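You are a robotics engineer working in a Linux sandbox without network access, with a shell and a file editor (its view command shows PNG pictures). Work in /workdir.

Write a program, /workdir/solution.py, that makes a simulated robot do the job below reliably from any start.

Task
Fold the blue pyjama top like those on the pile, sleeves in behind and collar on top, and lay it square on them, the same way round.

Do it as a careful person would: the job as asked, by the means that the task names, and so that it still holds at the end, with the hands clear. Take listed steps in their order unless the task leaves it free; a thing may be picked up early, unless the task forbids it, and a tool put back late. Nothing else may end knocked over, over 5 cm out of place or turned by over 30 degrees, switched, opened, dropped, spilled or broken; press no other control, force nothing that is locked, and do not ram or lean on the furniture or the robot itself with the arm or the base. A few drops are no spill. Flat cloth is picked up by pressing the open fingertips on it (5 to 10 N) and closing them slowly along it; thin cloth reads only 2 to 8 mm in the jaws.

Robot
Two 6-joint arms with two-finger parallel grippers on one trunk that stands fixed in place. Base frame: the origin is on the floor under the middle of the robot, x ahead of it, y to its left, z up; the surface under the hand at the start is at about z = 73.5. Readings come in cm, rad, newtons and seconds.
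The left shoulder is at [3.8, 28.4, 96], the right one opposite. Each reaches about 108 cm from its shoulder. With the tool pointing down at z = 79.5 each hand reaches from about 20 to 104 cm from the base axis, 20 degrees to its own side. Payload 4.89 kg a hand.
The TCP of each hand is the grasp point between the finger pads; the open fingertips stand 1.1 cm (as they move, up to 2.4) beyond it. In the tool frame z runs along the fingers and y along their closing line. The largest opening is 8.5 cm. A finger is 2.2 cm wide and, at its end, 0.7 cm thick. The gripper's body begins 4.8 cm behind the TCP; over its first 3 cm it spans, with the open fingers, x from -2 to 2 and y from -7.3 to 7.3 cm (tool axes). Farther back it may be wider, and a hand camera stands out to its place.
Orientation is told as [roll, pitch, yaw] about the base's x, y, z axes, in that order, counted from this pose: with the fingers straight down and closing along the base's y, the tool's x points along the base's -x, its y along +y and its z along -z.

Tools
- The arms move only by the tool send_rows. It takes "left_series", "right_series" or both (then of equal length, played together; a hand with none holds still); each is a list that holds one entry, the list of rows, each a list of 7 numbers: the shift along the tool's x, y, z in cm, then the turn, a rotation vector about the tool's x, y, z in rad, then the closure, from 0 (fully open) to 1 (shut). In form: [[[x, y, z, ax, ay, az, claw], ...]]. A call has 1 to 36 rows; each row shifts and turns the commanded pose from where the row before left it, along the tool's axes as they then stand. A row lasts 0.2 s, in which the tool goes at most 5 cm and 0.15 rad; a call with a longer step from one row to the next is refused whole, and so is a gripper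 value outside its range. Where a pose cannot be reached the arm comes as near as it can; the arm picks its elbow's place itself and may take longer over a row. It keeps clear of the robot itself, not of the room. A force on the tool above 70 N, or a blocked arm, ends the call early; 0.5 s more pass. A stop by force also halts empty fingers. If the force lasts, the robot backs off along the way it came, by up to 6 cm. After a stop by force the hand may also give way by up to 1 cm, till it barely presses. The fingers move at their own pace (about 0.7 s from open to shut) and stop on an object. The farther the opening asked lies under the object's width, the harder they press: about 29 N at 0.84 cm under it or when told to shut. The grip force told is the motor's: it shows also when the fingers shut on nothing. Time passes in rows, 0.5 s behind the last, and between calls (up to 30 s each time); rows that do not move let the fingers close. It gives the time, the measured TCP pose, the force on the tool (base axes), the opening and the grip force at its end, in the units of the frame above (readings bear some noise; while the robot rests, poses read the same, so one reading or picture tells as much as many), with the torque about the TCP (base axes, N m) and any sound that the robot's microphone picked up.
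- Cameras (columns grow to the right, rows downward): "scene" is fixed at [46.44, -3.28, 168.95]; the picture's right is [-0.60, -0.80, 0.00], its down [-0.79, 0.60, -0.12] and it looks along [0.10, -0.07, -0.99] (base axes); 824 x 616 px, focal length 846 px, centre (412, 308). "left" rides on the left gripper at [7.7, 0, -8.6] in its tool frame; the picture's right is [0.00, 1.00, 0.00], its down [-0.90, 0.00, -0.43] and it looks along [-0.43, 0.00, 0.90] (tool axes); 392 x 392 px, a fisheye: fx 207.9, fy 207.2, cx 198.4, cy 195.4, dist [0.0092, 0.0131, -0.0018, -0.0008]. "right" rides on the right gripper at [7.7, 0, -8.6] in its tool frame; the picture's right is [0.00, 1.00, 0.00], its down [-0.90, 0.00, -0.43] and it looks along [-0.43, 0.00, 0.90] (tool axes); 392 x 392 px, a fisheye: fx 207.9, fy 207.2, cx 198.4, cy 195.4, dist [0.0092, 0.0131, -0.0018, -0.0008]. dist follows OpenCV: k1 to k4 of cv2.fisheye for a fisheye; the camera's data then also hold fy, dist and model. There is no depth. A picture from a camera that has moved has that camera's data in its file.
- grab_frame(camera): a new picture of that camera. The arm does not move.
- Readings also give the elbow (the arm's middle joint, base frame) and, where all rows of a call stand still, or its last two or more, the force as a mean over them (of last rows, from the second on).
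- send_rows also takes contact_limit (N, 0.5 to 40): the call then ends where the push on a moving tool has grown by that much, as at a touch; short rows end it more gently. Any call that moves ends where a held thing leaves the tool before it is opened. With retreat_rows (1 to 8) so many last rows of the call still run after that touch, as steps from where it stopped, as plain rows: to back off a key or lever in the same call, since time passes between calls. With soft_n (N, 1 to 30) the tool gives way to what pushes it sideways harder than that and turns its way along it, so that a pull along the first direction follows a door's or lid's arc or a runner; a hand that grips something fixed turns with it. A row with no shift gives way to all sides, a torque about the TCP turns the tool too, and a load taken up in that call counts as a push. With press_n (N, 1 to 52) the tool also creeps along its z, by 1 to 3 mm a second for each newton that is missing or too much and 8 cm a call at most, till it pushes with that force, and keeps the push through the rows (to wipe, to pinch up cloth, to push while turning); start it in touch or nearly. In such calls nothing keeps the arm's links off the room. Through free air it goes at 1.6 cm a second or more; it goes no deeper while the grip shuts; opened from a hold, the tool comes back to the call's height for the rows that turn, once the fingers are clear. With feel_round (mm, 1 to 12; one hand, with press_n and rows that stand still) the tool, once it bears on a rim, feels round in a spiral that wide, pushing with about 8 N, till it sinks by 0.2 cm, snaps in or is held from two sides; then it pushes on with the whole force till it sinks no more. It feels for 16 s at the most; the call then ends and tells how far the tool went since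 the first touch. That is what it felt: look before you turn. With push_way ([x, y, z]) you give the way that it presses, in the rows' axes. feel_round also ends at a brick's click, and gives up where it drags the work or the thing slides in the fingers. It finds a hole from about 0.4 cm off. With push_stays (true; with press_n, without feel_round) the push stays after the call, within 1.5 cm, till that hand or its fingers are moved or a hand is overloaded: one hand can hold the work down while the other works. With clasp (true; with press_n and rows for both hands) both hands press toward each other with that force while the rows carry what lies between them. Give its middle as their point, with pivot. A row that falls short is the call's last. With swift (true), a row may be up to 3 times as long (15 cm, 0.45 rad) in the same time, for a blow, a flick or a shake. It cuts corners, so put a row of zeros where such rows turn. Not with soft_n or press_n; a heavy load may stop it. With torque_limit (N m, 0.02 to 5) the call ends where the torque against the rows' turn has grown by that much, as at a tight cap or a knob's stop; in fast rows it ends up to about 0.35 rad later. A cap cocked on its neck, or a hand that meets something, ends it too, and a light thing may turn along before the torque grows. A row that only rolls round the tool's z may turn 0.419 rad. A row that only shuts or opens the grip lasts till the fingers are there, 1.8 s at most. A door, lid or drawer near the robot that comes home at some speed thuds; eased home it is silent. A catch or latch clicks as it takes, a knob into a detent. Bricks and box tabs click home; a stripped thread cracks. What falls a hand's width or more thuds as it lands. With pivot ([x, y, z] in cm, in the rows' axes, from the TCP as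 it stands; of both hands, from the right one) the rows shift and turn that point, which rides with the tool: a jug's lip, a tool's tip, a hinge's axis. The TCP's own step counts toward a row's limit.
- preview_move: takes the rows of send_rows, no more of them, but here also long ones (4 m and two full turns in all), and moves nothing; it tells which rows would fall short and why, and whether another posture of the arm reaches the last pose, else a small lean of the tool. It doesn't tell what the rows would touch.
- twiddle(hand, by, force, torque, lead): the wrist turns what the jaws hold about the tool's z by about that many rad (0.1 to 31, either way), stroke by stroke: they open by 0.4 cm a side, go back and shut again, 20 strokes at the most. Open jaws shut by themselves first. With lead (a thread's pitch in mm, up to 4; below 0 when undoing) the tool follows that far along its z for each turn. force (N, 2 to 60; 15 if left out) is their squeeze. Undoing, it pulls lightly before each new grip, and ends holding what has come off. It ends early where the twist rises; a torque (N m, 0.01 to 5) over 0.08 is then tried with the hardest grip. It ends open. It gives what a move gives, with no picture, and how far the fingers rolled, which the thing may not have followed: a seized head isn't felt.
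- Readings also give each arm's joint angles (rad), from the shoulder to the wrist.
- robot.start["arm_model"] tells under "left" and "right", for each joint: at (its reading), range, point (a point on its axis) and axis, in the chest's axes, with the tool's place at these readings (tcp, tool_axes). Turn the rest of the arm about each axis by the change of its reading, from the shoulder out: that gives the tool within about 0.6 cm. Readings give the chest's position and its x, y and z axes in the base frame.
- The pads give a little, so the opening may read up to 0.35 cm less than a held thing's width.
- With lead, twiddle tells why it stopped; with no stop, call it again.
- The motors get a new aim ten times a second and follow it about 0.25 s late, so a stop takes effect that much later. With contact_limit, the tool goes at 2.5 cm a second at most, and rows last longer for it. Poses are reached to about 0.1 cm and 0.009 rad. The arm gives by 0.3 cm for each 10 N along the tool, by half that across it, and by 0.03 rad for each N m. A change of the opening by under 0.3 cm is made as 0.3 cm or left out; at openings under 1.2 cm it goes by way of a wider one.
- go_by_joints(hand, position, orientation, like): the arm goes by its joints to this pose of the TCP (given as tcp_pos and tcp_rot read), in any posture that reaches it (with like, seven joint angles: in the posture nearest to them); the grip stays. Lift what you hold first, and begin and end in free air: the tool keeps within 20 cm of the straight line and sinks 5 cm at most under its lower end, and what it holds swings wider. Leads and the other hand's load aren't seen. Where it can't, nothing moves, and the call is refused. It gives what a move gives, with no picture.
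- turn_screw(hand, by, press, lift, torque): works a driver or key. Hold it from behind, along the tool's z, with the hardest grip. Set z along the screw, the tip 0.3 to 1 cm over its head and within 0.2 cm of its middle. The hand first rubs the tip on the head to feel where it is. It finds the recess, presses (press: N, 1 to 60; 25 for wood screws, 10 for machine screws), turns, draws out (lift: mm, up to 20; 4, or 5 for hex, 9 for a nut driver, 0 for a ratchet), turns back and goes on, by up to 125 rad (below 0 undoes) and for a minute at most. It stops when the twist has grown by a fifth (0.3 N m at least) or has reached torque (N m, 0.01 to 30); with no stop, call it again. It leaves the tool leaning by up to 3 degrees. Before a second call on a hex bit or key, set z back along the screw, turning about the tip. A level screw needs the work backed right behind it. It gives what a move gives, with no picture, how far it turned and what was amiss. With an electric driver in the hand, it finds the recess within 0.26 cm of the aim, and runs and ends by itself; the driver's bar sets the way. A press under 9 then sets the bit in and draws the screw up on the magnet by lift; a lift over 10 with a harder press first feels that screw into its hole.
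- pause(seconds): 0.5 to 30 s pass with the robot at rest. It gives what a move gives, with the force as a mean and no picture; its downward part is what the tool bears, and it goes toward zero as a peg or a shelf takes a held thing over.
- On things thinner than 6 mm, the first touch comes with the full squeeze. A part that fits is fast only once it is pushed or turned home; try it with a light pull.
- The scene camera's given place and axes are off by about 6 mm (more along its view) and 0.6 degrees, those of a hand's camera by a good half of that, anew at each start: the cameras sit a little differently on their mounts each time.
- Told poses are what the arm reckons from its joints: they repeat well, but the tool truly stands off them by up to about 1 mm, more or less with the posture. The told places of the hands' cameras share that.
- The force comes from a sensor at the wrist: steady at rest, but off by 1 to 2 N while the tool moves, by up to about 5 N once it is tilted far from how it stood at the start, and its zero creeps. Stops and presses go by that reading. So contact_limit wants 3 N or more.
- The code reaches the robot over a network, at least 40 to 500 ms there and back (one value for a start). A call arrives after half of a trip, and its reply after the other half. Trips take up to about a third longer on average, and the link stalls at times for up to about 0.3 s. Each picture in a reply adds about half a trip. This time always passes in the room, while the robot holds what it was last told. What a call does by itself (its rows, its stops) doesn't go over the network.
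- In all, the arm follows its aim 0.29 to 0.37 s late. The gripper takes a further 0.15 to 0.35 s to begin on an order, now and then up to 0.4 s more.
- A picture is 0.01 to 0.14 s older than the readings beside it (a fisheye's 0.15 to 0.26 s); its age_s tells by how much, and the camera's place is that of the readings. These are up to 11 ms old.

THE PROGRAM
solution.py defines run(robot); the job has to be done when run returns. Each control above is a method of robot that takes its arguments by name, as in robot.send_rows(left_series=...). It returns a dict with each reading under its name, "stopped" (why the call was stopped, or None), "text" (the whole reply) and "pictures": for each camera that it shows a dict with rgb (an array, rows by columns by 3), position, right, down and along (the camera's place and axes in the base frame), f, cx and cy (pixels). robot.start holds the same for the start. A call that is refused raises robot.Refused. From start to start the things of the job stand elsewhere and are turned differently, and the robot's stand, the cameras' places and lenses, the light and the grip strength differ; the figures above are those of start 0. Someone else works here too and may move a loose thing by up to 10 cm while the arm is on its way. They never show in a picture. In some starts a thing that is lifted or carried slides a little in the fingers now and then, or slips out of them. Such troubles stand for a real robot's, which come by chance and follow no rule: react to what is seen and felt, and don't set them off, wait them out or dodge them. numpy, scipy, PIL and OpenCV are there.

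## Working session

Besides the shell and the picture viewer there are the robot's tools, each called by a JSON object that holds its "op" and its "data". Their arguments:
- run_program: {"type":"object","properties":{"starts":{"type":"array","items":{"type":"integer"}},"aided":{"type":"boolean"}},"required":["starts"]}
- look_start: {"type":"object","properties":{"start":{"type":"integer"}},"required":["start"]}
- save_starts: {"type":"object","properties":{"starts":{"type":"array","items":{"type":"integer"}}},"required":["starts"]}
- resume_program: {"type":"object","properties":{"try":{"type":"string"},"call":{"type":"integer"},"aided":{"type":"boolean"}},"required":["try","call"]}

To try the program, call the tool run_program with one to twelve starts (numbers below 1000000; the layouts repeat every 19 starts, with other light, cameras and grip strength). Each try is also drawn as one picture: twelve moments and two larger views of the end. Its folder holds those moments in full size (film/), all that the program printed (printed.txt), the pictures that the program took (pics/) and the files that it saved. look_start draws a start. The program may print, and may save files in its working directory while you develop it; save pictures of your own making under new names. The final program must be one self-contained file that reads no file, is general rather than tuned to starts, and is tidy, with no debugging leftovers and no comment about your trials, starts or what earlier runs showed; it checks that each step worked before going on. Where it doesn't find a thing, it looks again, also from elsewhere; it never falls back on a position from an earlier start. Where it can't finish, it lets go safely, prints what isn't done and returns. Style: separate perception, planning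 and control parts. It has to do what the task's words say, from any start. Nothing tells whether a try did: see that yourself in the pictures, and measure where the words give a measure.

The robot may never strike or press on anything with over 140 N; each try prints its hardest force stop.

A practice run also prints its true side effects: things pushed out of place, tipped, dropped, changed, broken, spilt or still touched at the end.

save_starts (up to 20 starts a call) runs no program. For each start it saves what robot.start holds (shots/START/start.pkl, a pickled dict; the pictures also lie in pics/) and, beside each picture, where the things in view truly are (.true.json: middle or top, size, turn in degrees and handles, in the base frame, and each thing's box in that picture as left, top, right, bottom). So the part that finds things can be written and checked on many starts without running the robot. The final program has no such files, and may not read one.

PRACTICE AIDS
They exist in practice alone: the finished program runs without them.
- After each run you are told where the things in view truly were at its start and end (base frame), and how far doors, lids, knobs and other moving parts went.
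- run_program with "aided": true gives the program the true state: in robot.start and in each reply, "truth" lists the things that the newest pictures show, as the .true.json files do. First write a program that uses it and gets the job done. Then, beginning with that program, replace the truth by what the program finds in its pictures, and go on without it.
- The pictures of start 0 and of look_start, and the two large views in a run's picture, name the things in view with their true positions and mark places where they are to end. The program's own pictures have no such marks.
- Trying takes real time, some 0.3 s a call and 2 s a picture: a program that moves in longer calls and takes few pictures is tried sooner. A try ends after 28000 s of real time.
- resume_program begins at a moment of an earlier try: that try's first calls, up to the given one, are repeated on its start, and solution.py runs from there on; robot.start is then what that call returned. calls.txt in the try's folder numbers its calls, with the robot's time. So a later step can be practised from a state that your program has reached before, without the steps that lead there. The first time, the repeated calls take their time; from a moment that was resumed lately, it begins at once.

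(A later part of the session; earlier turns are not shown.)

View /workdir/v/a.jpg

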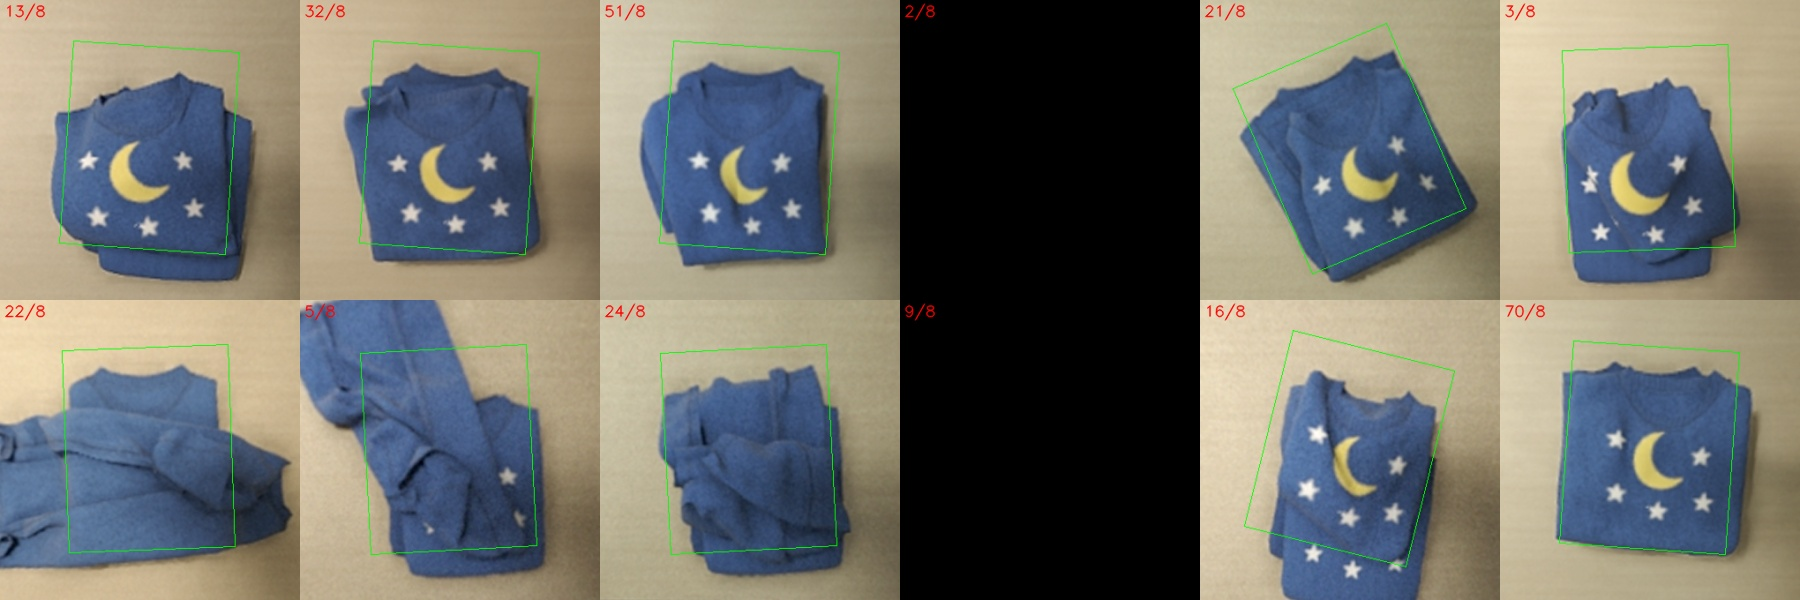

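View /workdir/runs/014_start5/film.png

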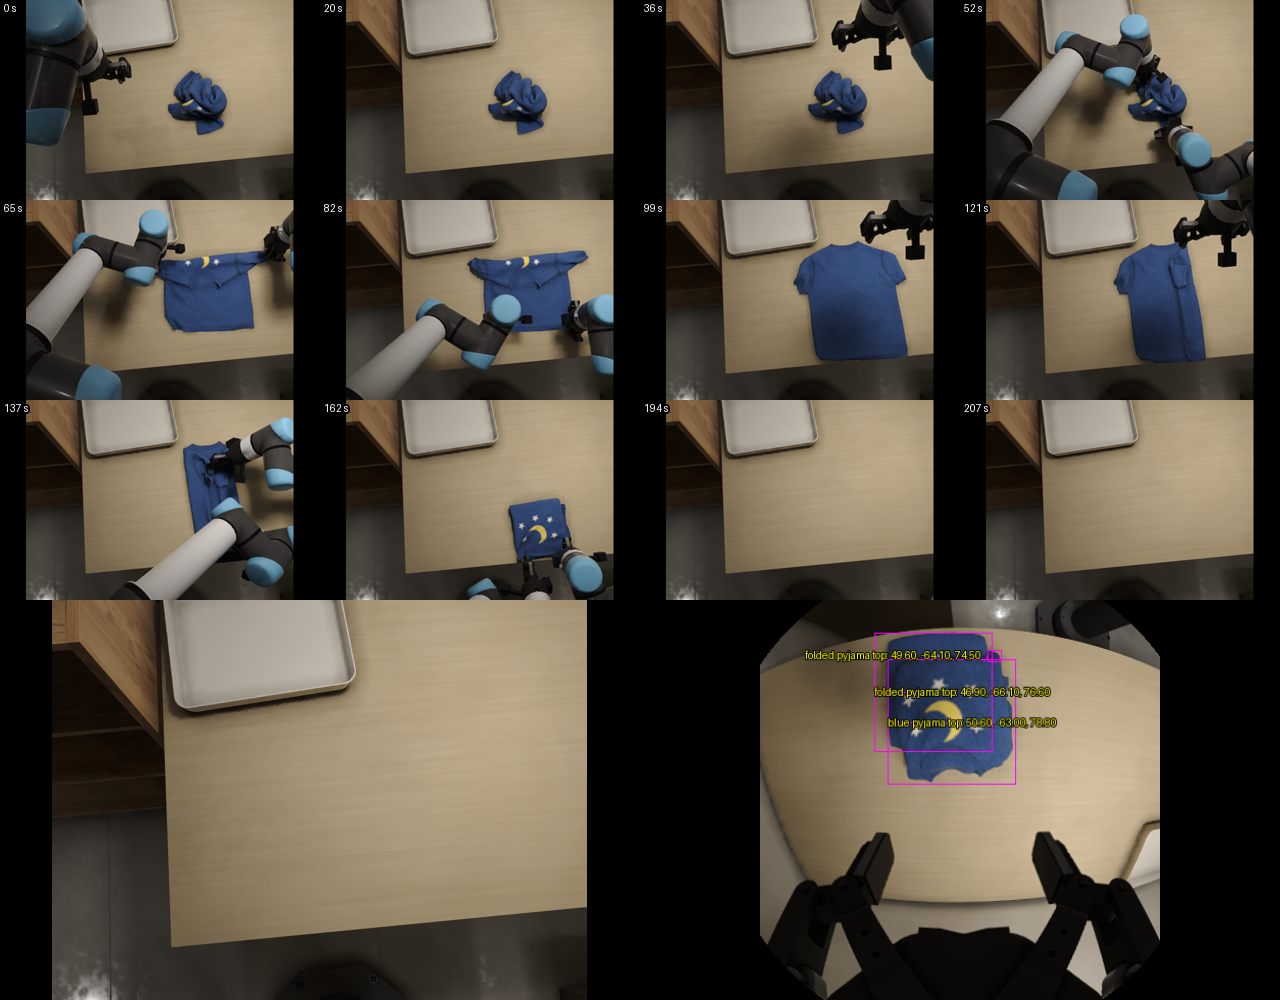

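```bash
cd /workdir; ls dev; wc -l dev/*.py
```

```text
a_geom.py
b_see.py
c_plan.py
d_ctl.py
devhead.py
e8.py
e_job.py
fake.py
ld.py
mk.sh
old
ortho.py
p1.py
p2.py
p3.py
p4.py
p5.py
p6.py
p7.py
p8.py
rows.py
s1.py
sheet.py
smoke.py
t2.py
t3.py
t4.py
t5.py
t6.py
tail.py
   248 dev/a_geom.py
   301 dev/b_see.py
   317 dev/c_plan.py
   169 dev/d_ctl.py
    44 dev/devhead.py
   204 dev/e8.py
   229 dev/e_job.py
    19 dev/fake.py
     7 dev/ld.py
    20 dev/ortho.py
    21 dev/p1.py
    32 dev/p2.py
    29 dev/p3.py
    10 dev/p4.py
    20 dev/p5.py
    13 dev/p6.py
    20 dev/p7.py
    11 dev/p8.py
    16 dev/rows.py
    20 dev/s1.py
    16 dev/sheet.py
    13 dev/smoke.py
    16 dev/t2.py
    18 dev/t3.py
     7 dev/t4.py
    54 dev/t5.py
    13 dev/t6.py
     2 dev/tail.py
  1889 total
```

```bash
cd /workdir/dev; cat a_geom.py devhead.py tail.py mk.sh
```

```text
"""Folds a pyjama top like those on its pile and lays it on them.

Lengths are in cm and angles in rad, in the robot's base frame.
"""
import itertools

import cv2
import numpy as np
from scipy import ndimage, optimize
from scipy.spatial import ConvexHull
from scipy.spatial.transform import Rotation

HANDS = ("left", "right")
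TABLE_Z = 73.5
TIP = 2.4                   # how far the shut fingertips stand beyond the TCP
JAW = 8.5                   # largest opening
TOUCH_Z = TABLE_Z + TIP     # height of the TCP with the shut fingertips on the table
UPRIGHT = np.zeros(2)       # no lean of the wrist

# Half the outline of the top as it lies flat: (from the hem toward the collar, from the middle line).
PATTERN = np.array([(0, 15.3), (25, 15.8), (25, 19.8), (32.3, 23.6), (37.5, 15.8), (41, 7), (42.7, 5.2), (41.9, 0)])
PATTERN = np.vstack([PATTERN, PATTERN[-2::-1] * [1, -1]])
TOP_LENGTH, BODY_WIDTH = PATTERN[:, 0].max(), 2 * PATTERN[0, 1]


class Trouble(Exception):
    """A step did not work out."""


class Missed(Trouble):
    """The cloth was not taken up, so the step can be tried again."""


class Spoilt(Trouble):
    """The cloth slipped or came to lie badly, so it has to be spread anew."""


# --------------------------------------------------------------------------- geometry

def unit(v):
    return np.asarray(v, float) / max(np.linalg.norm(v), 1e-9)


def perp(v):
    return np.array([-v[1], v[0]])


def heading(v):
    return float(np.arctan2(v[1], v[0]))


def direction(angle):
    return np.array([np.cos(angle), np.sin(angle)])


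def wrap(angle):
    return (angle + np.pi) % (2 * np.pi) - np.pi


def distance(a, b):
    return float(np.linalg.norm(np.asarray(a, float) - b))


def excess(value):
    return np.maximum(value, 0.0)


def rim(polygon, pieces=6):
    """Points along the sides of a polygon."""
    share = np.arange(pieces)[:, None, None] / pieces
    return (polygon * (1 - share) + np.roll(polygon, 1, axis=0) * share).reshape(-1, 2)


def pose(xy, z, yaw=0.0, lean=UPRIGHT, gap=0.0):
    """A hand's pose: place, yaw, the way and angle that its wrist leans, and its opening."""
    return np.array([xy[0], xy[1], z, yaw, lean[0], lean[1], gap], float)


PARKED = {"left": pose((38.0, 40.0), TABLE_Z + 40, gap=JAW), "right": pose((38.0, -40.0), TABLE_Z + 40, gap=JAW)}


def changed(p, xy=None, z=None, yaw=None, lean=None, gap=None):
    q = np.array(p, float)
    for where, value in ((slice(0, 2), xy), (2, z), (3, yaw), (slice(4, 6), lean), (6, gap)):
        if value is not None:
            q[where] = value
    return q


def tool_axes(poses):
    """The tool's axes as matrix columns, for one pose or for rows of poses."""
    p = np.asarray(poses, float)
    zero = np.zeros_like(p[..., 0])
    lean = Rotation.from_rotvec(np.stack([-p[..., 5], p[..., 4], zero], -1))
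    spin = Rotation.from_rotvec(np.stack([zero, zero, p[..., 3]], -1))
    return (lean * spin).as_matrix() * [-1.0, 1.0, -1.0]


def densify(paths, step=4.8, turn=0.14):
    """Cuts the hands' equally long lists of poses into short steps, without the first poses."""
    rows = {hand: [] for hand in paths}
    for i in range(1, len(next(iter(paths.values())))):
        count = 1
        for path in paths.values():
            d = path[i] - path[i - 1]
            swing = np.hypot(d[3], np.hypot(d[4], d[5])) * 1.04
            count = max(count, int(np.ceil(np.linalg.norm(d[:3]) / step)), int(np.ceil(swing / turn)))
        for hand, path in paths.items():
            rows[hand] += [path[i - 1] + (path[i] - path[i - 1]) * (k + 1) / count for k in range(count)]
    return {hand: np.array(r) for hand, r in rows.items()}


class Frame:
    """Axes on the table: `up` runs from a garment's hem to its collar, `across` to the left of that."""

    def __init__(self, origin, up):
        self.origin, self.up = np.array(origin[:2], float), unit(up)
        self.across = perp(self.up)

    def at(self, along, across=0.0):
        return self.origin + np.multiply.outer(along, self.up) + np.multiply.outer(across, self.across)

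    def of(self, xy):
        return (np.asarray(xy)[..., :2] - self.origin) @ np.array([self.up, self.across]).T

    def rectangle(self, length, width):
        return self.at(np.array([0, 0, length, length]), np.array([-1, 1, 1, -1]) * width / 2)

    def turned(self, angle, about):
        """The frame turned about the point that lies `about` cm up from its origin."""
        up = direction(heading(self.up) + angle)
        return Frame(self.at(about) - about * up, up)


class Block:
    """An upright obstacle on a convex ground plan."""

    def __init__(self, polygon, top):
        self.sides, self.top = ConvexHull(polygon).equations, top

    def beside(self, xy):
        return (xy @ self.sides[:, :2].T + self.sides[:, 2]).max(-1)

    def gap(self, points):
        out, over = self.beside(points[..., :2]), points[..., 2] - self.top
        return np.hypot(excess(out), excess(over)) - excess(-np.maximum(out, over))


class Camera:
    """One picture with its pinhole or fisheye model; `mount` corrects the camera's seat."""

    def __init__(self, data, mount=None):
        self.data = data
        self.rgb = np.asarray(data["rgb"])
        self.pos = np.array(data["position"], float)
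        self.axes = np.array([data["right"], data["down"], data["along"]], float).T
        if mount is not None:
            self.pos = self.pos + self.axes @ mount[:3]
            self.axes = self.axes @ Rotation.from_rotvec(mount[3:]).as_matrix()
        self.focal = np.array([data["f"], data.get("fy", data["f"])], float)
        self.centre = np.array([data["cx"], data["cy"]], float) - 0.5
        self.dist = np.array(data["dist"], float) if data.get("model") == "fisheye" else None

    def _bend(self, angle):
        a2, k = np.minimum(angle, 1.5) ** 2, self.dist
        return 1 + a2 * (k[0] + a2 * (k[1] + a2 * (k[2] + a2 * k[3])))

    def project(self, points):
        q = (np.asarray(points, float) - self.pos) @ self.axes
        if self.dist is None:
            return q[..., :2] / np.maximum(q[..., 2:], 1e-3) * self.focal + self.centre
        radius = np.maximum(np.hypot(q[..., 0], q[..., 1]), 1e-9)
        angle = np.arctan2(radius, q[..., 2])
        return q[..., :2] * (angle * self._bend(angle) / radius)[..., None] * self.focal + self.centre

    def on_plane(self, pixels, z):
        m = (np.asarray(pixels, float) - self.centre) / self.focal
        if self.dist is None:
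            ray = np.concatenate([m, np.ones_like(m[..., :1])], -1)
        else:
            bent = angle = np.maximum(np.linalg.norm(m, axis=-1), 1e-9)
            for _ in range(8):
                angle = bent / self._bend(angle)
            ray = np.concatenate([m * (np.sin(angle) / bent)[..., None], np.cos(angle)[..., None]], -1)
        ray = ray @ self.axes.T
        return self.pos + ray * ((z - self.pos[2]) / ray[..., 2])[..., None]


class ArmModel:
    """Where an arm's links lie for given poses of its hand, with the elbow up."""

    RADII = np.array([6.5, 7.5, 4.8, 4.3, 4.3, 4.3, 2.4, 1.4, 2.6])
    FINGERS = 7

    def __init__(self, start, hand):
        model = start["arm_model"][hand]
        origin = np.array(start["chest position"], float)
        joints, axes = np.array(model["point"], float) + origin, np.array(model["axis"], float)
        side = axes[1]
        self.base = joints[0]
        self.upper, self.fore = (np.linalg.norm(v - (v @ side) * side)
                                 for v in (joints[3] - joints[0], joints[4] - joints[3]))
        self.offsets = [(joints[i] - joints[0]) @ side for i in (1, 3, 5)]
        self.link = abs((joints[6] - joints[5]) @ axes[5])
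        self.tool = abs((np.array(model["tcp"]) + origin - joints[5]) @ axes[6])

    def links(self, poses):
        """Returns the room left in the joints (cm, below 0 if none) and both ends of each link."""
        poses = np.atleast_2d(poses)
        tcp, axes = poses[:, :3], tool_axes(poses)
        x, y, z = axes[..., 0], axes[..., 1], axes[..., 2]
        wrist = tcp - self.tool * z
        v = wrist - self.base
        azimuth = np.arctan2(v[:, 1], v[:, 0]) - np.arcsin(np.clip(self.offsets[2] / np.hypot(v[:, 0], v[:, 1]), -1, 1))
        out = np.stack([np.cos(azimuth), np.sin(azimuth), 0 * azimuth], -1)
        side = np.stack([-out[:, 1], out[:, 0], out[:, 2]], -1)
        fifth = np.cross(z, side)
        fifth /= np.linalg.norm(fifth, axis=1, keepdims=True)
        knuckle = wrist - self.link * fifth
        ahead, above = ((knuckle - self.base) * out).sum(1), knuckle[:, 2] - self.base[2]
        span = np.hypot(ahead, above)
        rise = np.arctan2(above, ahead) + np.arccos(
            np.clip((span ** 2 + self.upper ** 2 - self.fore ** 2) / (2 * span * self.upper), -1, 1))
        elbow = self.base + self.upper * (np.cos(rise)[:, None] * out + np.sin(rise)[:, None] * [0, 0, 1.0])
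        spin = np.arctan2((np.cross(x, fifth) * -z).sum(1), -(x * fifth).sum(1))
        spin = poses[:, 3] - azimuth + wrap(spin - poses[:, 3] + azimuth)
        room = np.min([self.upper + self.fore - 1.2 - span, ahead - 14, np.hypot(v[:, 0], v[:, 1]) - 28.5,
                       25 * (2.85 - np.abs(spin)), 30 * (0.9 - np.abs((z * side).sum(1)))], axis=0)
        inward = side * np.sign(self.offsets[2])
        fore_end = knuckle + side * (self.offsets[1] - self.offsets[2])
        inner, outer = elbow + side * self.offsets[0], elbow + side * self.offsets[1]
        body, tips = (2.3 + poses[:, 6:] / 4) * y, excess(poses[:, 6:] / 2 - 0.3) * y
        ends = [(self.base + side * self.offsets[0], inner), (inner + 2 * inward, outer), (outer, fore_end),
                (fore_end - 2 * inward, knuckle), (knuckle - 2.5 * fifth, wrist), (wrist - 2.5 * z, tcp - 9 * z),
                (tcp - 6 * z - body, tcp - 6 * z + body), (tcp + z - tips - 0.01 * x, tcp + z + tips),
                (tcp - 10 * z, tcp - 8.8 * z + 8 * x)]
        return room, np.stack([e[0] for e in ends], 1), np.stack([e[1] for e in ends], 1)


def link_gap(one, two):
    """The least distance between two arms' links, for each pair of poses."""
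    points = one[1][:, :, None] + (one[2] - one[1])[:, :, None] * np.linspace(0, 1, 9)[:, None]
    along = (two[2] - two[1])[:, None, None]
    v = points[:, :, :, None] - two[1][:, None, None]
    share = np.clip((v * along).sum(-1) / (along * along).sum(-1), 0, 1)
    gaps = np.linalg.norm(v - share[..., None] * along, axis=-1).min(2)
    return (gaps - ArmModel.RADII[:, None] - ArmModel.RADII).min((1, 2))


import os, builtins, time, pickle
_LOG = open("log.txt", "a")
_T0 = time.time()
def print(*a, **k):
    k.pop("flush", None)
    builtins.print(*a, **k, file=_LOG, flush=True)
START = int(os.getcwd().split("start")[-1].split("_")[0]) if "start" in os.getcwd() else -1
np.set_printoptions(precision=2, suppress=True, linewidth=200)
def LOG(arms, rows, arrived, options):
    L = arms.reading
    print("  mv t=%.1f w=%.0f n=%d" % (L["time"], time.time() - _T0, len(next(iter(rows.values())))), options or "",
          *[f"| {h[0]} {arms.measured(h)[:6]} g{L[h+'_finger_gap']} F{L[h+'_force']}" for h in rows],
          "" if arrived or options else "SHORT " + str([l for l in L["text"].split("\n") if "short" in l or "stopped" in l]))
def SAVE(tag, view, centre, marks=(), half=32):
    c = np.round(to_cells(centre)).astype(int); n = int(half / CELL)
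    im = np.pad(view.image, ((n, n), (n, n), (0, 0)))[c[0]:c[0] + 2 * n, c[1]:c[1] + 2 * n]
    im = np.clip(cv2.resize(np.ascontiguousarray(im[::-1, ::-1, ::-1]), None, fx=2, fy=2, interpolation=cv2.INTER_CUBIC), 0, 255).astype(np.uint8)
    for m in marks:
        m = np.atleast_2d(m)
        q = np.round((2 * n - 1 - (to_cells(m) - c + n))[:, ::-1] * 2).astype(np.int32)
        if len(q) == 1: cv2.circle(im, tuple(map(int, q[0])), 4, (0, 0, 255), 1)
        else: cv2.polylines(im, [q], len(q) > 2, (0, 255, 0), 1)
    cv2.imwrite(f"o_{tag}.png", im)
    pickle.dump(view.camera.data, open(f"cam_{tag}.pkl", "wb"))
def truth(r, name="blue pyjama top"):
    return [x for x in (r.get("truth") or []) if x["name"] == name]
_N = [0]
def TRUE(frame):
    return [{k: x.get(k) for k in ("own_corners", "neck", "top_z", "lies_open", "corners")} for x in truth(frame)]
def SEEN(eyes, view, shape):
    _N[0] += 1; eyes.dev = (str(_N[0]), view, shape.centre)
    print("VIEW", _N[0], "area %.0f" % shape.area, shape.centre, TRUE(eyes.arms.last_frame))
    SAVE(*eyes.dev)
def MARK(eyes, plan):
    SAVE(*eyes.dev, [g.spot + np.outer([-0.5, 0.5], g.closing) * g.opening for g, _ in plan.values()] + [p[-1][:2] for _, p in plan.values()])
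def FINAL(job, tag="end"):
    P = job.room.pile
    view = job.eyes.look(P.centre, 32, P.top + 1.0)
    SAVE(tag, view, P.centre, [P.plan])
    sh = min(view.shapes(), key=lambda s: distance(s.centre, P.centre)); loc = P.frame.of(sh.points)
    print("END", loc.min(0), loc.max(0), "marks", P.frame.of(sh.mark_places()).mean(0) if sh.marks else None, TRUE(job.arms.last_frame), [(x["centre"], x.get("yaw")) for x in truth(job.arms.last_frame, "folded pyjama top")])
    pickle.dump(job.arms.last_frame.get("truth"), open("end_truth.pkl", "wb"))
    pickle.dump((job.arms.mount, P.centre, P.frame.up, P.length, P.width, P.top), open("pile.pkl", "wb"))
if START in (2, 11, 1, 18): HEM_WAY = (35, 33)
if START in (7, 10): HEM_WAY = (38, 36.5)
#!/bin/bash
cd /workdir/dev; cat "$@" > /workdir/solution.py; python3 -m py_compile /workdir/solution.py && echo built
```

```bash
cd /workdir/dev; cat b_see.py
```

```text
# --------------------------------------------------------------------------- perception

CELL = 0.2
GRID_ORIGIN = np.array([6.0, -124.0])
GRID_SHAPE = (570, 880)
GRID = np.moveaxis(np.indices(GRID_SHAPE), 0, -1) * CELL + GRID_ORIGIN


def to_cells(xy):
    return (np.asarray(xy, float)[..., :2] - GRID_ORIGIN) / CELL


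def to_xy(cells):
    return np.asarray(cells, float) * CELL + GRID_ORIGIN


def area(mask):
    return float(mask.sum()) * CELL ** 2


def grown(mask, by):
    size = 2 * int(round(abs(by) / CELL)) + 1
    operation = cv2.dilate if by > 0 else cv2.erode
    return operation(mask.astype(np.uint8), cv2.getStructuringElement(cv2.MORPH_ELLIPSE, (size, size))) > 0


def opened(mask, radius):
    return grown(grown(mask, -radius), radius)


def filled(polygon):
    mask = np.zeros(GRID_SHAPE, np.uint8)
    cv2.fillPoly(mask, [np.round(to_cells(polygon)[:, ::-1] * 16).astype(np.int32)], 1, shift=4)
    return mask > 0


def blobs(mask, least):
    """The connected parts of at least `least` square cm, the largest first."""
    count, labels, stats, _ = cv2.connectedComponentsWithStats(mask.astype(np.uint8))
    order = 1 + np.argsort(-stats[1:count, cv2.CC_STAT_AREA])
    return [labels == i for i in order if stats[i, cv2.CC_STAT_AREA] * CELL ** 2 >= least]


def bounding_box(points):
    return cv2.boxPoints(cv2.minAreaRect(points.astype(np.float32))).astype(float)


def extents(points, stations, axis):
    """How far the points reach on the other axis, at each station along this one."""
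    slices = [points[np.abs(points[:, axis] - station) < 0.3, 1 - axis] for station in stations]
    return np.array([(s.min(), s.max()) if len(s) else (0.0, 0.0) for s in slices])


class TopView:
    """A picture redrawn as seen from straight above, true to scale at the height z."""

    def __init__(self, camera, z, jaws_open=True):
        self.camera, self.z = camera, z
        uv = camera.project(np.dstack([GRID, np.full(GRID_SHAPE, z)])).astype(np.float32)
        u, v = uv[..., 0], uv[..., 1]
        height, width = camera.rgb.shape[:2]
        off_u, off_v = np.moveaxis((uv - camera.centre) / camera.focal, -1, 0)
        clear_of_fingers = (off_v < 0.13) | (jaws_open & (np.abs(off_u) < 0.28) & (off_v < 0.55))
        self.seen = (u > 1) & (v > 1) & (u < width - 2) & (v < height - 2)
        self.seen &= (np.hypot(off_u, off_v) < 1.03) & clear_of_fingers
        self.image = cv2.remap(camera.rgb, u, v, cv2.INTER_CUBIC).astype(np.float32)
        r, g, b = np.moveaxis(cv2.GaussianBlur(self.image, (0, 0), 0.8), -1, 0)
        self.light = (r + g + b) / 3
        self.blue = self.seen & (b - r > 0.15 * (b + r) + 4) & (b - g > 0.08 * (b + g))
        self.cloth = ndimage.binary_fill_holes(opened(self.blue, 0.2))

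    def shapes(self, within=True):
        return [Shape(mask, self) for mask in blobs(self.cloth & within, 90)]

    def surface(self):
        """The bare table round the cloth in view, and whatever is paler than that."""
        logs = np.log(cv2.GaussianBlur(self.image, (0, 0), 2.5) + 4)
        tint = logs - logs.mean(-1, keepdims=True)
        around = grown(self.cloth, 9) & ~grown(self.cloth, 3) & self.seen
        if not around.any():
            return around, around
        tint -= np.median(tint[around], axis=0)
        slope = np.sqrt(sum((d ** 2).sum(-1) for d in np.gradient(logs, CELL, axis=(0, 1))))
        even = opened(self.seen & (slope < 0.07) & (np.linalg.norm(tint, axis=-1) < 0.11), 1.0)
        bare = max(blobs(even, 100) or [even], key=lambda part: (part & around).sum())
        bright = self.light > 0.6 * np.median(self.light[around])
        return bare, opened(self.seen & bright & (tint[..., 2] - tint[..., 0] > 0.1) & ~grown(self.cloth, 2), 0.6)


class Shape:
    """The outline of a piece of cloth, and the print that shows on it."""

    def __init__(self, mask, view):
        self.mask, self.area, self.z = mask, area(mask), view.z
        self.points = GRID[mask]
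        self.centre = self.points.mean(0)
        contours = cv2.findContours(mask.astype(np.uint8), cv2.RETR_EXTERNAL, cv2.CHAIN_APPROX_NONE)[0]
        self.outline = to_xy(max(contours, key=len)[:, 0, ::-1])
        self.whole = not (grown(mask, 0.6) & ~view.seen).any()
        printed = grown(mask, -0.6) & ~view.blue & (view.light > 1.15 * np.median(view.light[mask]))
        self.marks = [GRID[part] for part in blobs(printed, 0.6)]

    def mark_places(self):
        return np.array([mark.mean(0) for mark in self.marks])

    def covers(self, xy):
        cells = np.moveaxis(to_cells(xy), -1, 0)
        return ndimage.map_coordinates(self.mask.astype(np.uint8), cells, order=0) > 0

    def farthest(self, way):
        return self.outline[np.argmax(self.outline @ way)]

    def edge(self, start, way):
        """The last point of the cloth on the line from `start` along `way`."""
        line = start + np.arange(0, 45, CELL / 2)[:, None] * way
        inside = np.flatnonzero(self.covers(line))
        if not len(inside):
            raise Spoilt("the cloth does not lie where its edge should be")
        return line[inside[-1]]

    def sleeve_tip(self, frame, side):
        """The outermost point on that side of the upper half, in the frame's own measures."""
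        local = frame.of(self.outline)
        upper = local[local[:, 0] > 0.55 * local[:, 0].max()]
        return upper[np.argmax(upper @ [0.3, side])]

    def corners(self):
        """The outward corners, each with the ways along its two sides."""
        line = ndimage.gaussian_filter1d(self.outline, 1.5, axis=0, mode="wrap")
        if cv2.contourArea(line.astype(np.float32), True) < 0:
            line = line[::-1]
        back, on = line - np.roll(line, 9, axis=0), np.roll(line, -9, axis=0) - line
        turn = wrap(np.arctan2(on[:, 1], on[:, 0]) - np.arctan2(back[:, 1], back[:, 0]))
        peaks = np.flatnonzero((turn > 0.6) & (turn == ndimage.maximum_filter1d(turn, 13, mode="wrap")))
        return [(line[i], unit(line[(i + 22) % len(line)] - line[i]), unit(line[i - 22] - line[i])) for i in peaks]


class Garment:
    """A top's axes and measures, flat or folded. The origin is the middle of its lower edge."""

    def __init__(self, shape, up, straight):
        """`straight` tells how far up from the lower edge its two sides run parallel."""
        self.shape, self.frame = shape, Frame(shape.centre, up)
        stations = np.arange(2.5, straight, 1.0)
        for _ in range(3):
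            self.frame = Frame(self.frame.at(np.percentile(self.frame.of(shape.points)[:, 0], 1.0)), self.frame.up)
            slope, offset = np.polyfit(stations, self.sides(stations).mean(1), 1)
            self.frame = Frame(self.frame.at(0.0, offset), self.frame.up + slope * self.frame.across)
        self.width = float(np.median(np.ptp(self.sides(stations), axis=1)))
        columns = extents(self.frame.of(shape.points), np.linspace(-0.33, 0.33, 9) * self.width, 1)
        self.frame = Frame(self.frame.at(np.median(columns[:, 0])), self.frame.up)
        self.length = float(self.frame.of(shape.points)[:, 0].max())

    def sides(self, stations):
        """Where its right and its left edge lie at each station."""
        return extents(self.frame.of(self.shape.points), stations, 0)

    def flatness(self):
        """How much of the flat pattern it shares, from 0 to 1."""
        pattern = filled(self.frame.at(PATTERN[:, 0] + self.length - TOP_LENGTH, PATTERN[:, 1]))
        return area(pattern & self.shape.mask) / area(pattern | self.shape.mask)


class Table:
    """The edges of the table and the ground plans of the things on it."""

    def __init__(self, cameras):
        bare = np.any([TopView(camera, TABLE_Z).surface()[0] for camera in cameras], axis=0)
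        if area(bare) < 2500:
            raise Missed("the table was not found")
        self.near, self.far = self._limits(bare, 0, 90)
        self.right, self.left = self._limits(bare, 1, 65)
        views = [view for view in (TopView(camera, TABLE_Z + 2.5) for camera in cameras) if view.cloth.any()]
        remoteness = [np.where(view.seen, np.linalg.norm(GRID - view.camera.pos[:2], axis=-1), 1e3) for view in views]
        pale = np.choose(np.argmin(remoteness, axis=0), [view.surface()[1] for view in views])
        self.things = [bounding_box(GRID[part]) for part in blobs(pale & self.top(-2.0) & ~bare, 60)]

    @staticmethod
    def _limits(bare, axis, percent):
        lines = [np.flatnonzero(line) for line in (bare.T if axis == 0 else bare)]
        ends = np.array([(line[0], line[-1]) for line in lines if len(line) > 100]) * CELL + GRID_ORIGIN[axis]
        return float(np.percentile(ends[:, 0], 35)) - 1.0, float(np.percentile(ends[:, 1], percent)) + 1.0

    def top(self, margin):
        low, high = np.array([self.near, self.right]) - margin, np.array([self.far, self.left]) + margin
        return ((GRID > low) & (GRID < high)).all(-1)


class Pile:
    """The pile of folded tops: its size, and its axes with the origin in the middle and `up` toward the collars."""

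    def __init__(self, shape, top):
        self.top, self.shape = top, shape
        outline = Garment(shape, collar_way(shape), 16.0)
        self.length, self.width = outline.length, outline.width
        self.centre = outline.frame.at(self.length / 2)
        self.frame = Frame(self.centre, outline.frame.up)
        self.plan = outline.frame.rectangle(self.length, self.width)
        self.block = Block(self.plan, top - 1.5)

    def hidden(self, view):
        """The part of a top view that the pile takes up."""
        top = view.camera.on_plane(view.camera.project(np.column_stack([self.plan, np.full(4, self.top)])), view.z)
        corners = np.vstack([self.plan, top[:, :2]])
        return grown(filled(corners[ConvexHull(corners).vertices]), 1.2)


def collar_way(shape):
    """The side of a folded top on which the stars leave the moon open."""
    moon = np.array(cv2.minEnclosingCircle(shape.marks[0].astype(np.float32))[0])
    box = bounding_box(shape.outline)
    sides = [unit(side) for side in box - np.roll(box, 1, axis=0)]
    return max(sides, key=lambda side: side @ (moon - shape.mark_places()[1:].mean(0)))


def squareness(shape):
    return shape.area / cv2.contourArea(bounding_box(shape.outline).astype(np.float32))


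def looks_folded(shape):
    return shape.whole and len(shape.marks) >= 4 and squareness(shape) > 0.8 and 250 < shape.area < 650


def triangulate(cameras, shapes, z):
    """From views of one print out of several sides: the camera's seat error and the print's height."""
    first = shapes[0].mark_places()
    pixels = []
    for camera, shape in zip(cameras, shapes):
        places = shape.mark_places()
        places = places[np.linalg.norm(first[:, None] - places, axis=-1).argmin(1)]
        pixels.append(camera.project(np.column_stack([places, np.full(len(places), z)])))

    def misfit(guess):
        places = np.array([Camera(c.data, guess[:6]).on_plane(p, guess[6])[:, :2] for c, p in zip(cameras, pixels)])
        return np.r_[(places - np.median(places, axis=0)).ravel() / 0.05, guess[:3] / 0.25, guess[3:6] / 0.005]

    best = optimize.least_squares(misfit, np.r_[np.zeros(6), z], x_scale=[1, 1, 1, 0.02, 0.02, 0.02, 1], loss="soft_l1").x
    return best[:6], float(best[6])


def loose_corners(shape):
    """Places beside the corners of crumpled cloth where both fingertips bear on it.

    Each is given as (corner, spot, closing way, how far it lies out from the bulk).
    """
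    bulk = opened(shape.mask, 4.5)
    out = ndimage.distance_transform_edt(~bulk) * CELL if bulk.any() else np.full(GRID_SHAPE, 5.0)
    found = []
    for corner, on, back in shape.corners():
        options = []
        for way, inward in ((on, perp(on)), (back, -perp(back))):
            spot = corner + 3.1 * way + 1.3 * inward
            fingers = spot + np.outer([-1.6, 1.6], way)
            free = np.minimum(out[tuple(np.round(to_cells(fingers)).astype(int).T)], 5.0)
            options.append((corner, spot, way, float(np.where(shape.covers(fingers), free, -3.0).mean())))
        found.append(max(options, key=lambda option: option[3]))
    return found


def outermost_pairs(shape):
    """Pairs of loose corners, those that lie far apart and far out first."""
    pairs = itertools.combinations(loose_corners(shape), 2)
    return sorted(pairs, key=lambda pair: -distance(pair[0][0], pair[1][0]) - pair[0][3] - pair[1][3])


def find_hem(shape, expected=None):
    """The frame at the straight, square end of the body and its two corners (left first), or None."""
    best, found = 0.86, None
    for angle in np.arange(36) * np.pi / 18:
        up = direction(angle)
        left, right = (shape.farthest(side * perp(up) - up) for side in (1, -1))
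        width = distance(left, right)
        if not BODY_WIDTH - 5 < width < BODY_WIDTH + 3:
            continue
        frame = Frame((left + right) / 2, -perp(left - right))
        along, across = frame.of(shape.points).T
        inside = ((along > 0) & (along < 12) & (np.abs(across) < width / 2)).sum() * CELL ** 2
        outside = (along < 12).sum() * CELL ** 2 - inside
        score = inside / (12 * width + outside)
        if expected is not None and frame.up @ expected > 0.85:
            score += 0.08
        if score > best:
            best, found = score, (frame, left, right)
    return found


def followed(frame, before, now, side):
    """The frame, moved as the top's edge on that side has moved from one outline to the next."""
    stations, (old, new) = np.arange(6.0, 22.0), (frame.of(shape.points) for shape in (before, now))
    shifts = (extents(new, stations, 0) - extents(old, stations, 0))[:, (side + 1) // 2]
    slope, offset = np.polyfit(stations, shifts, 1)
    return Frame(frame.at(new[:, 0].max() - old[:, 0].max(), offset), frame.up + slope * frame.across)


def has_moved(shape, view, spot):
    """Whether a fresh view shows other cloth round `spot` than the shape had there."""
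    ring = spot + 4.5 * np.array([direction(a) for a in np.arange(12) * np.pi / 6])
    window = filled(ring) & view.seen
    return area(window & opened(view.cloth ^ shape.mask, 0.6)) > 0.3 * area(window)
```

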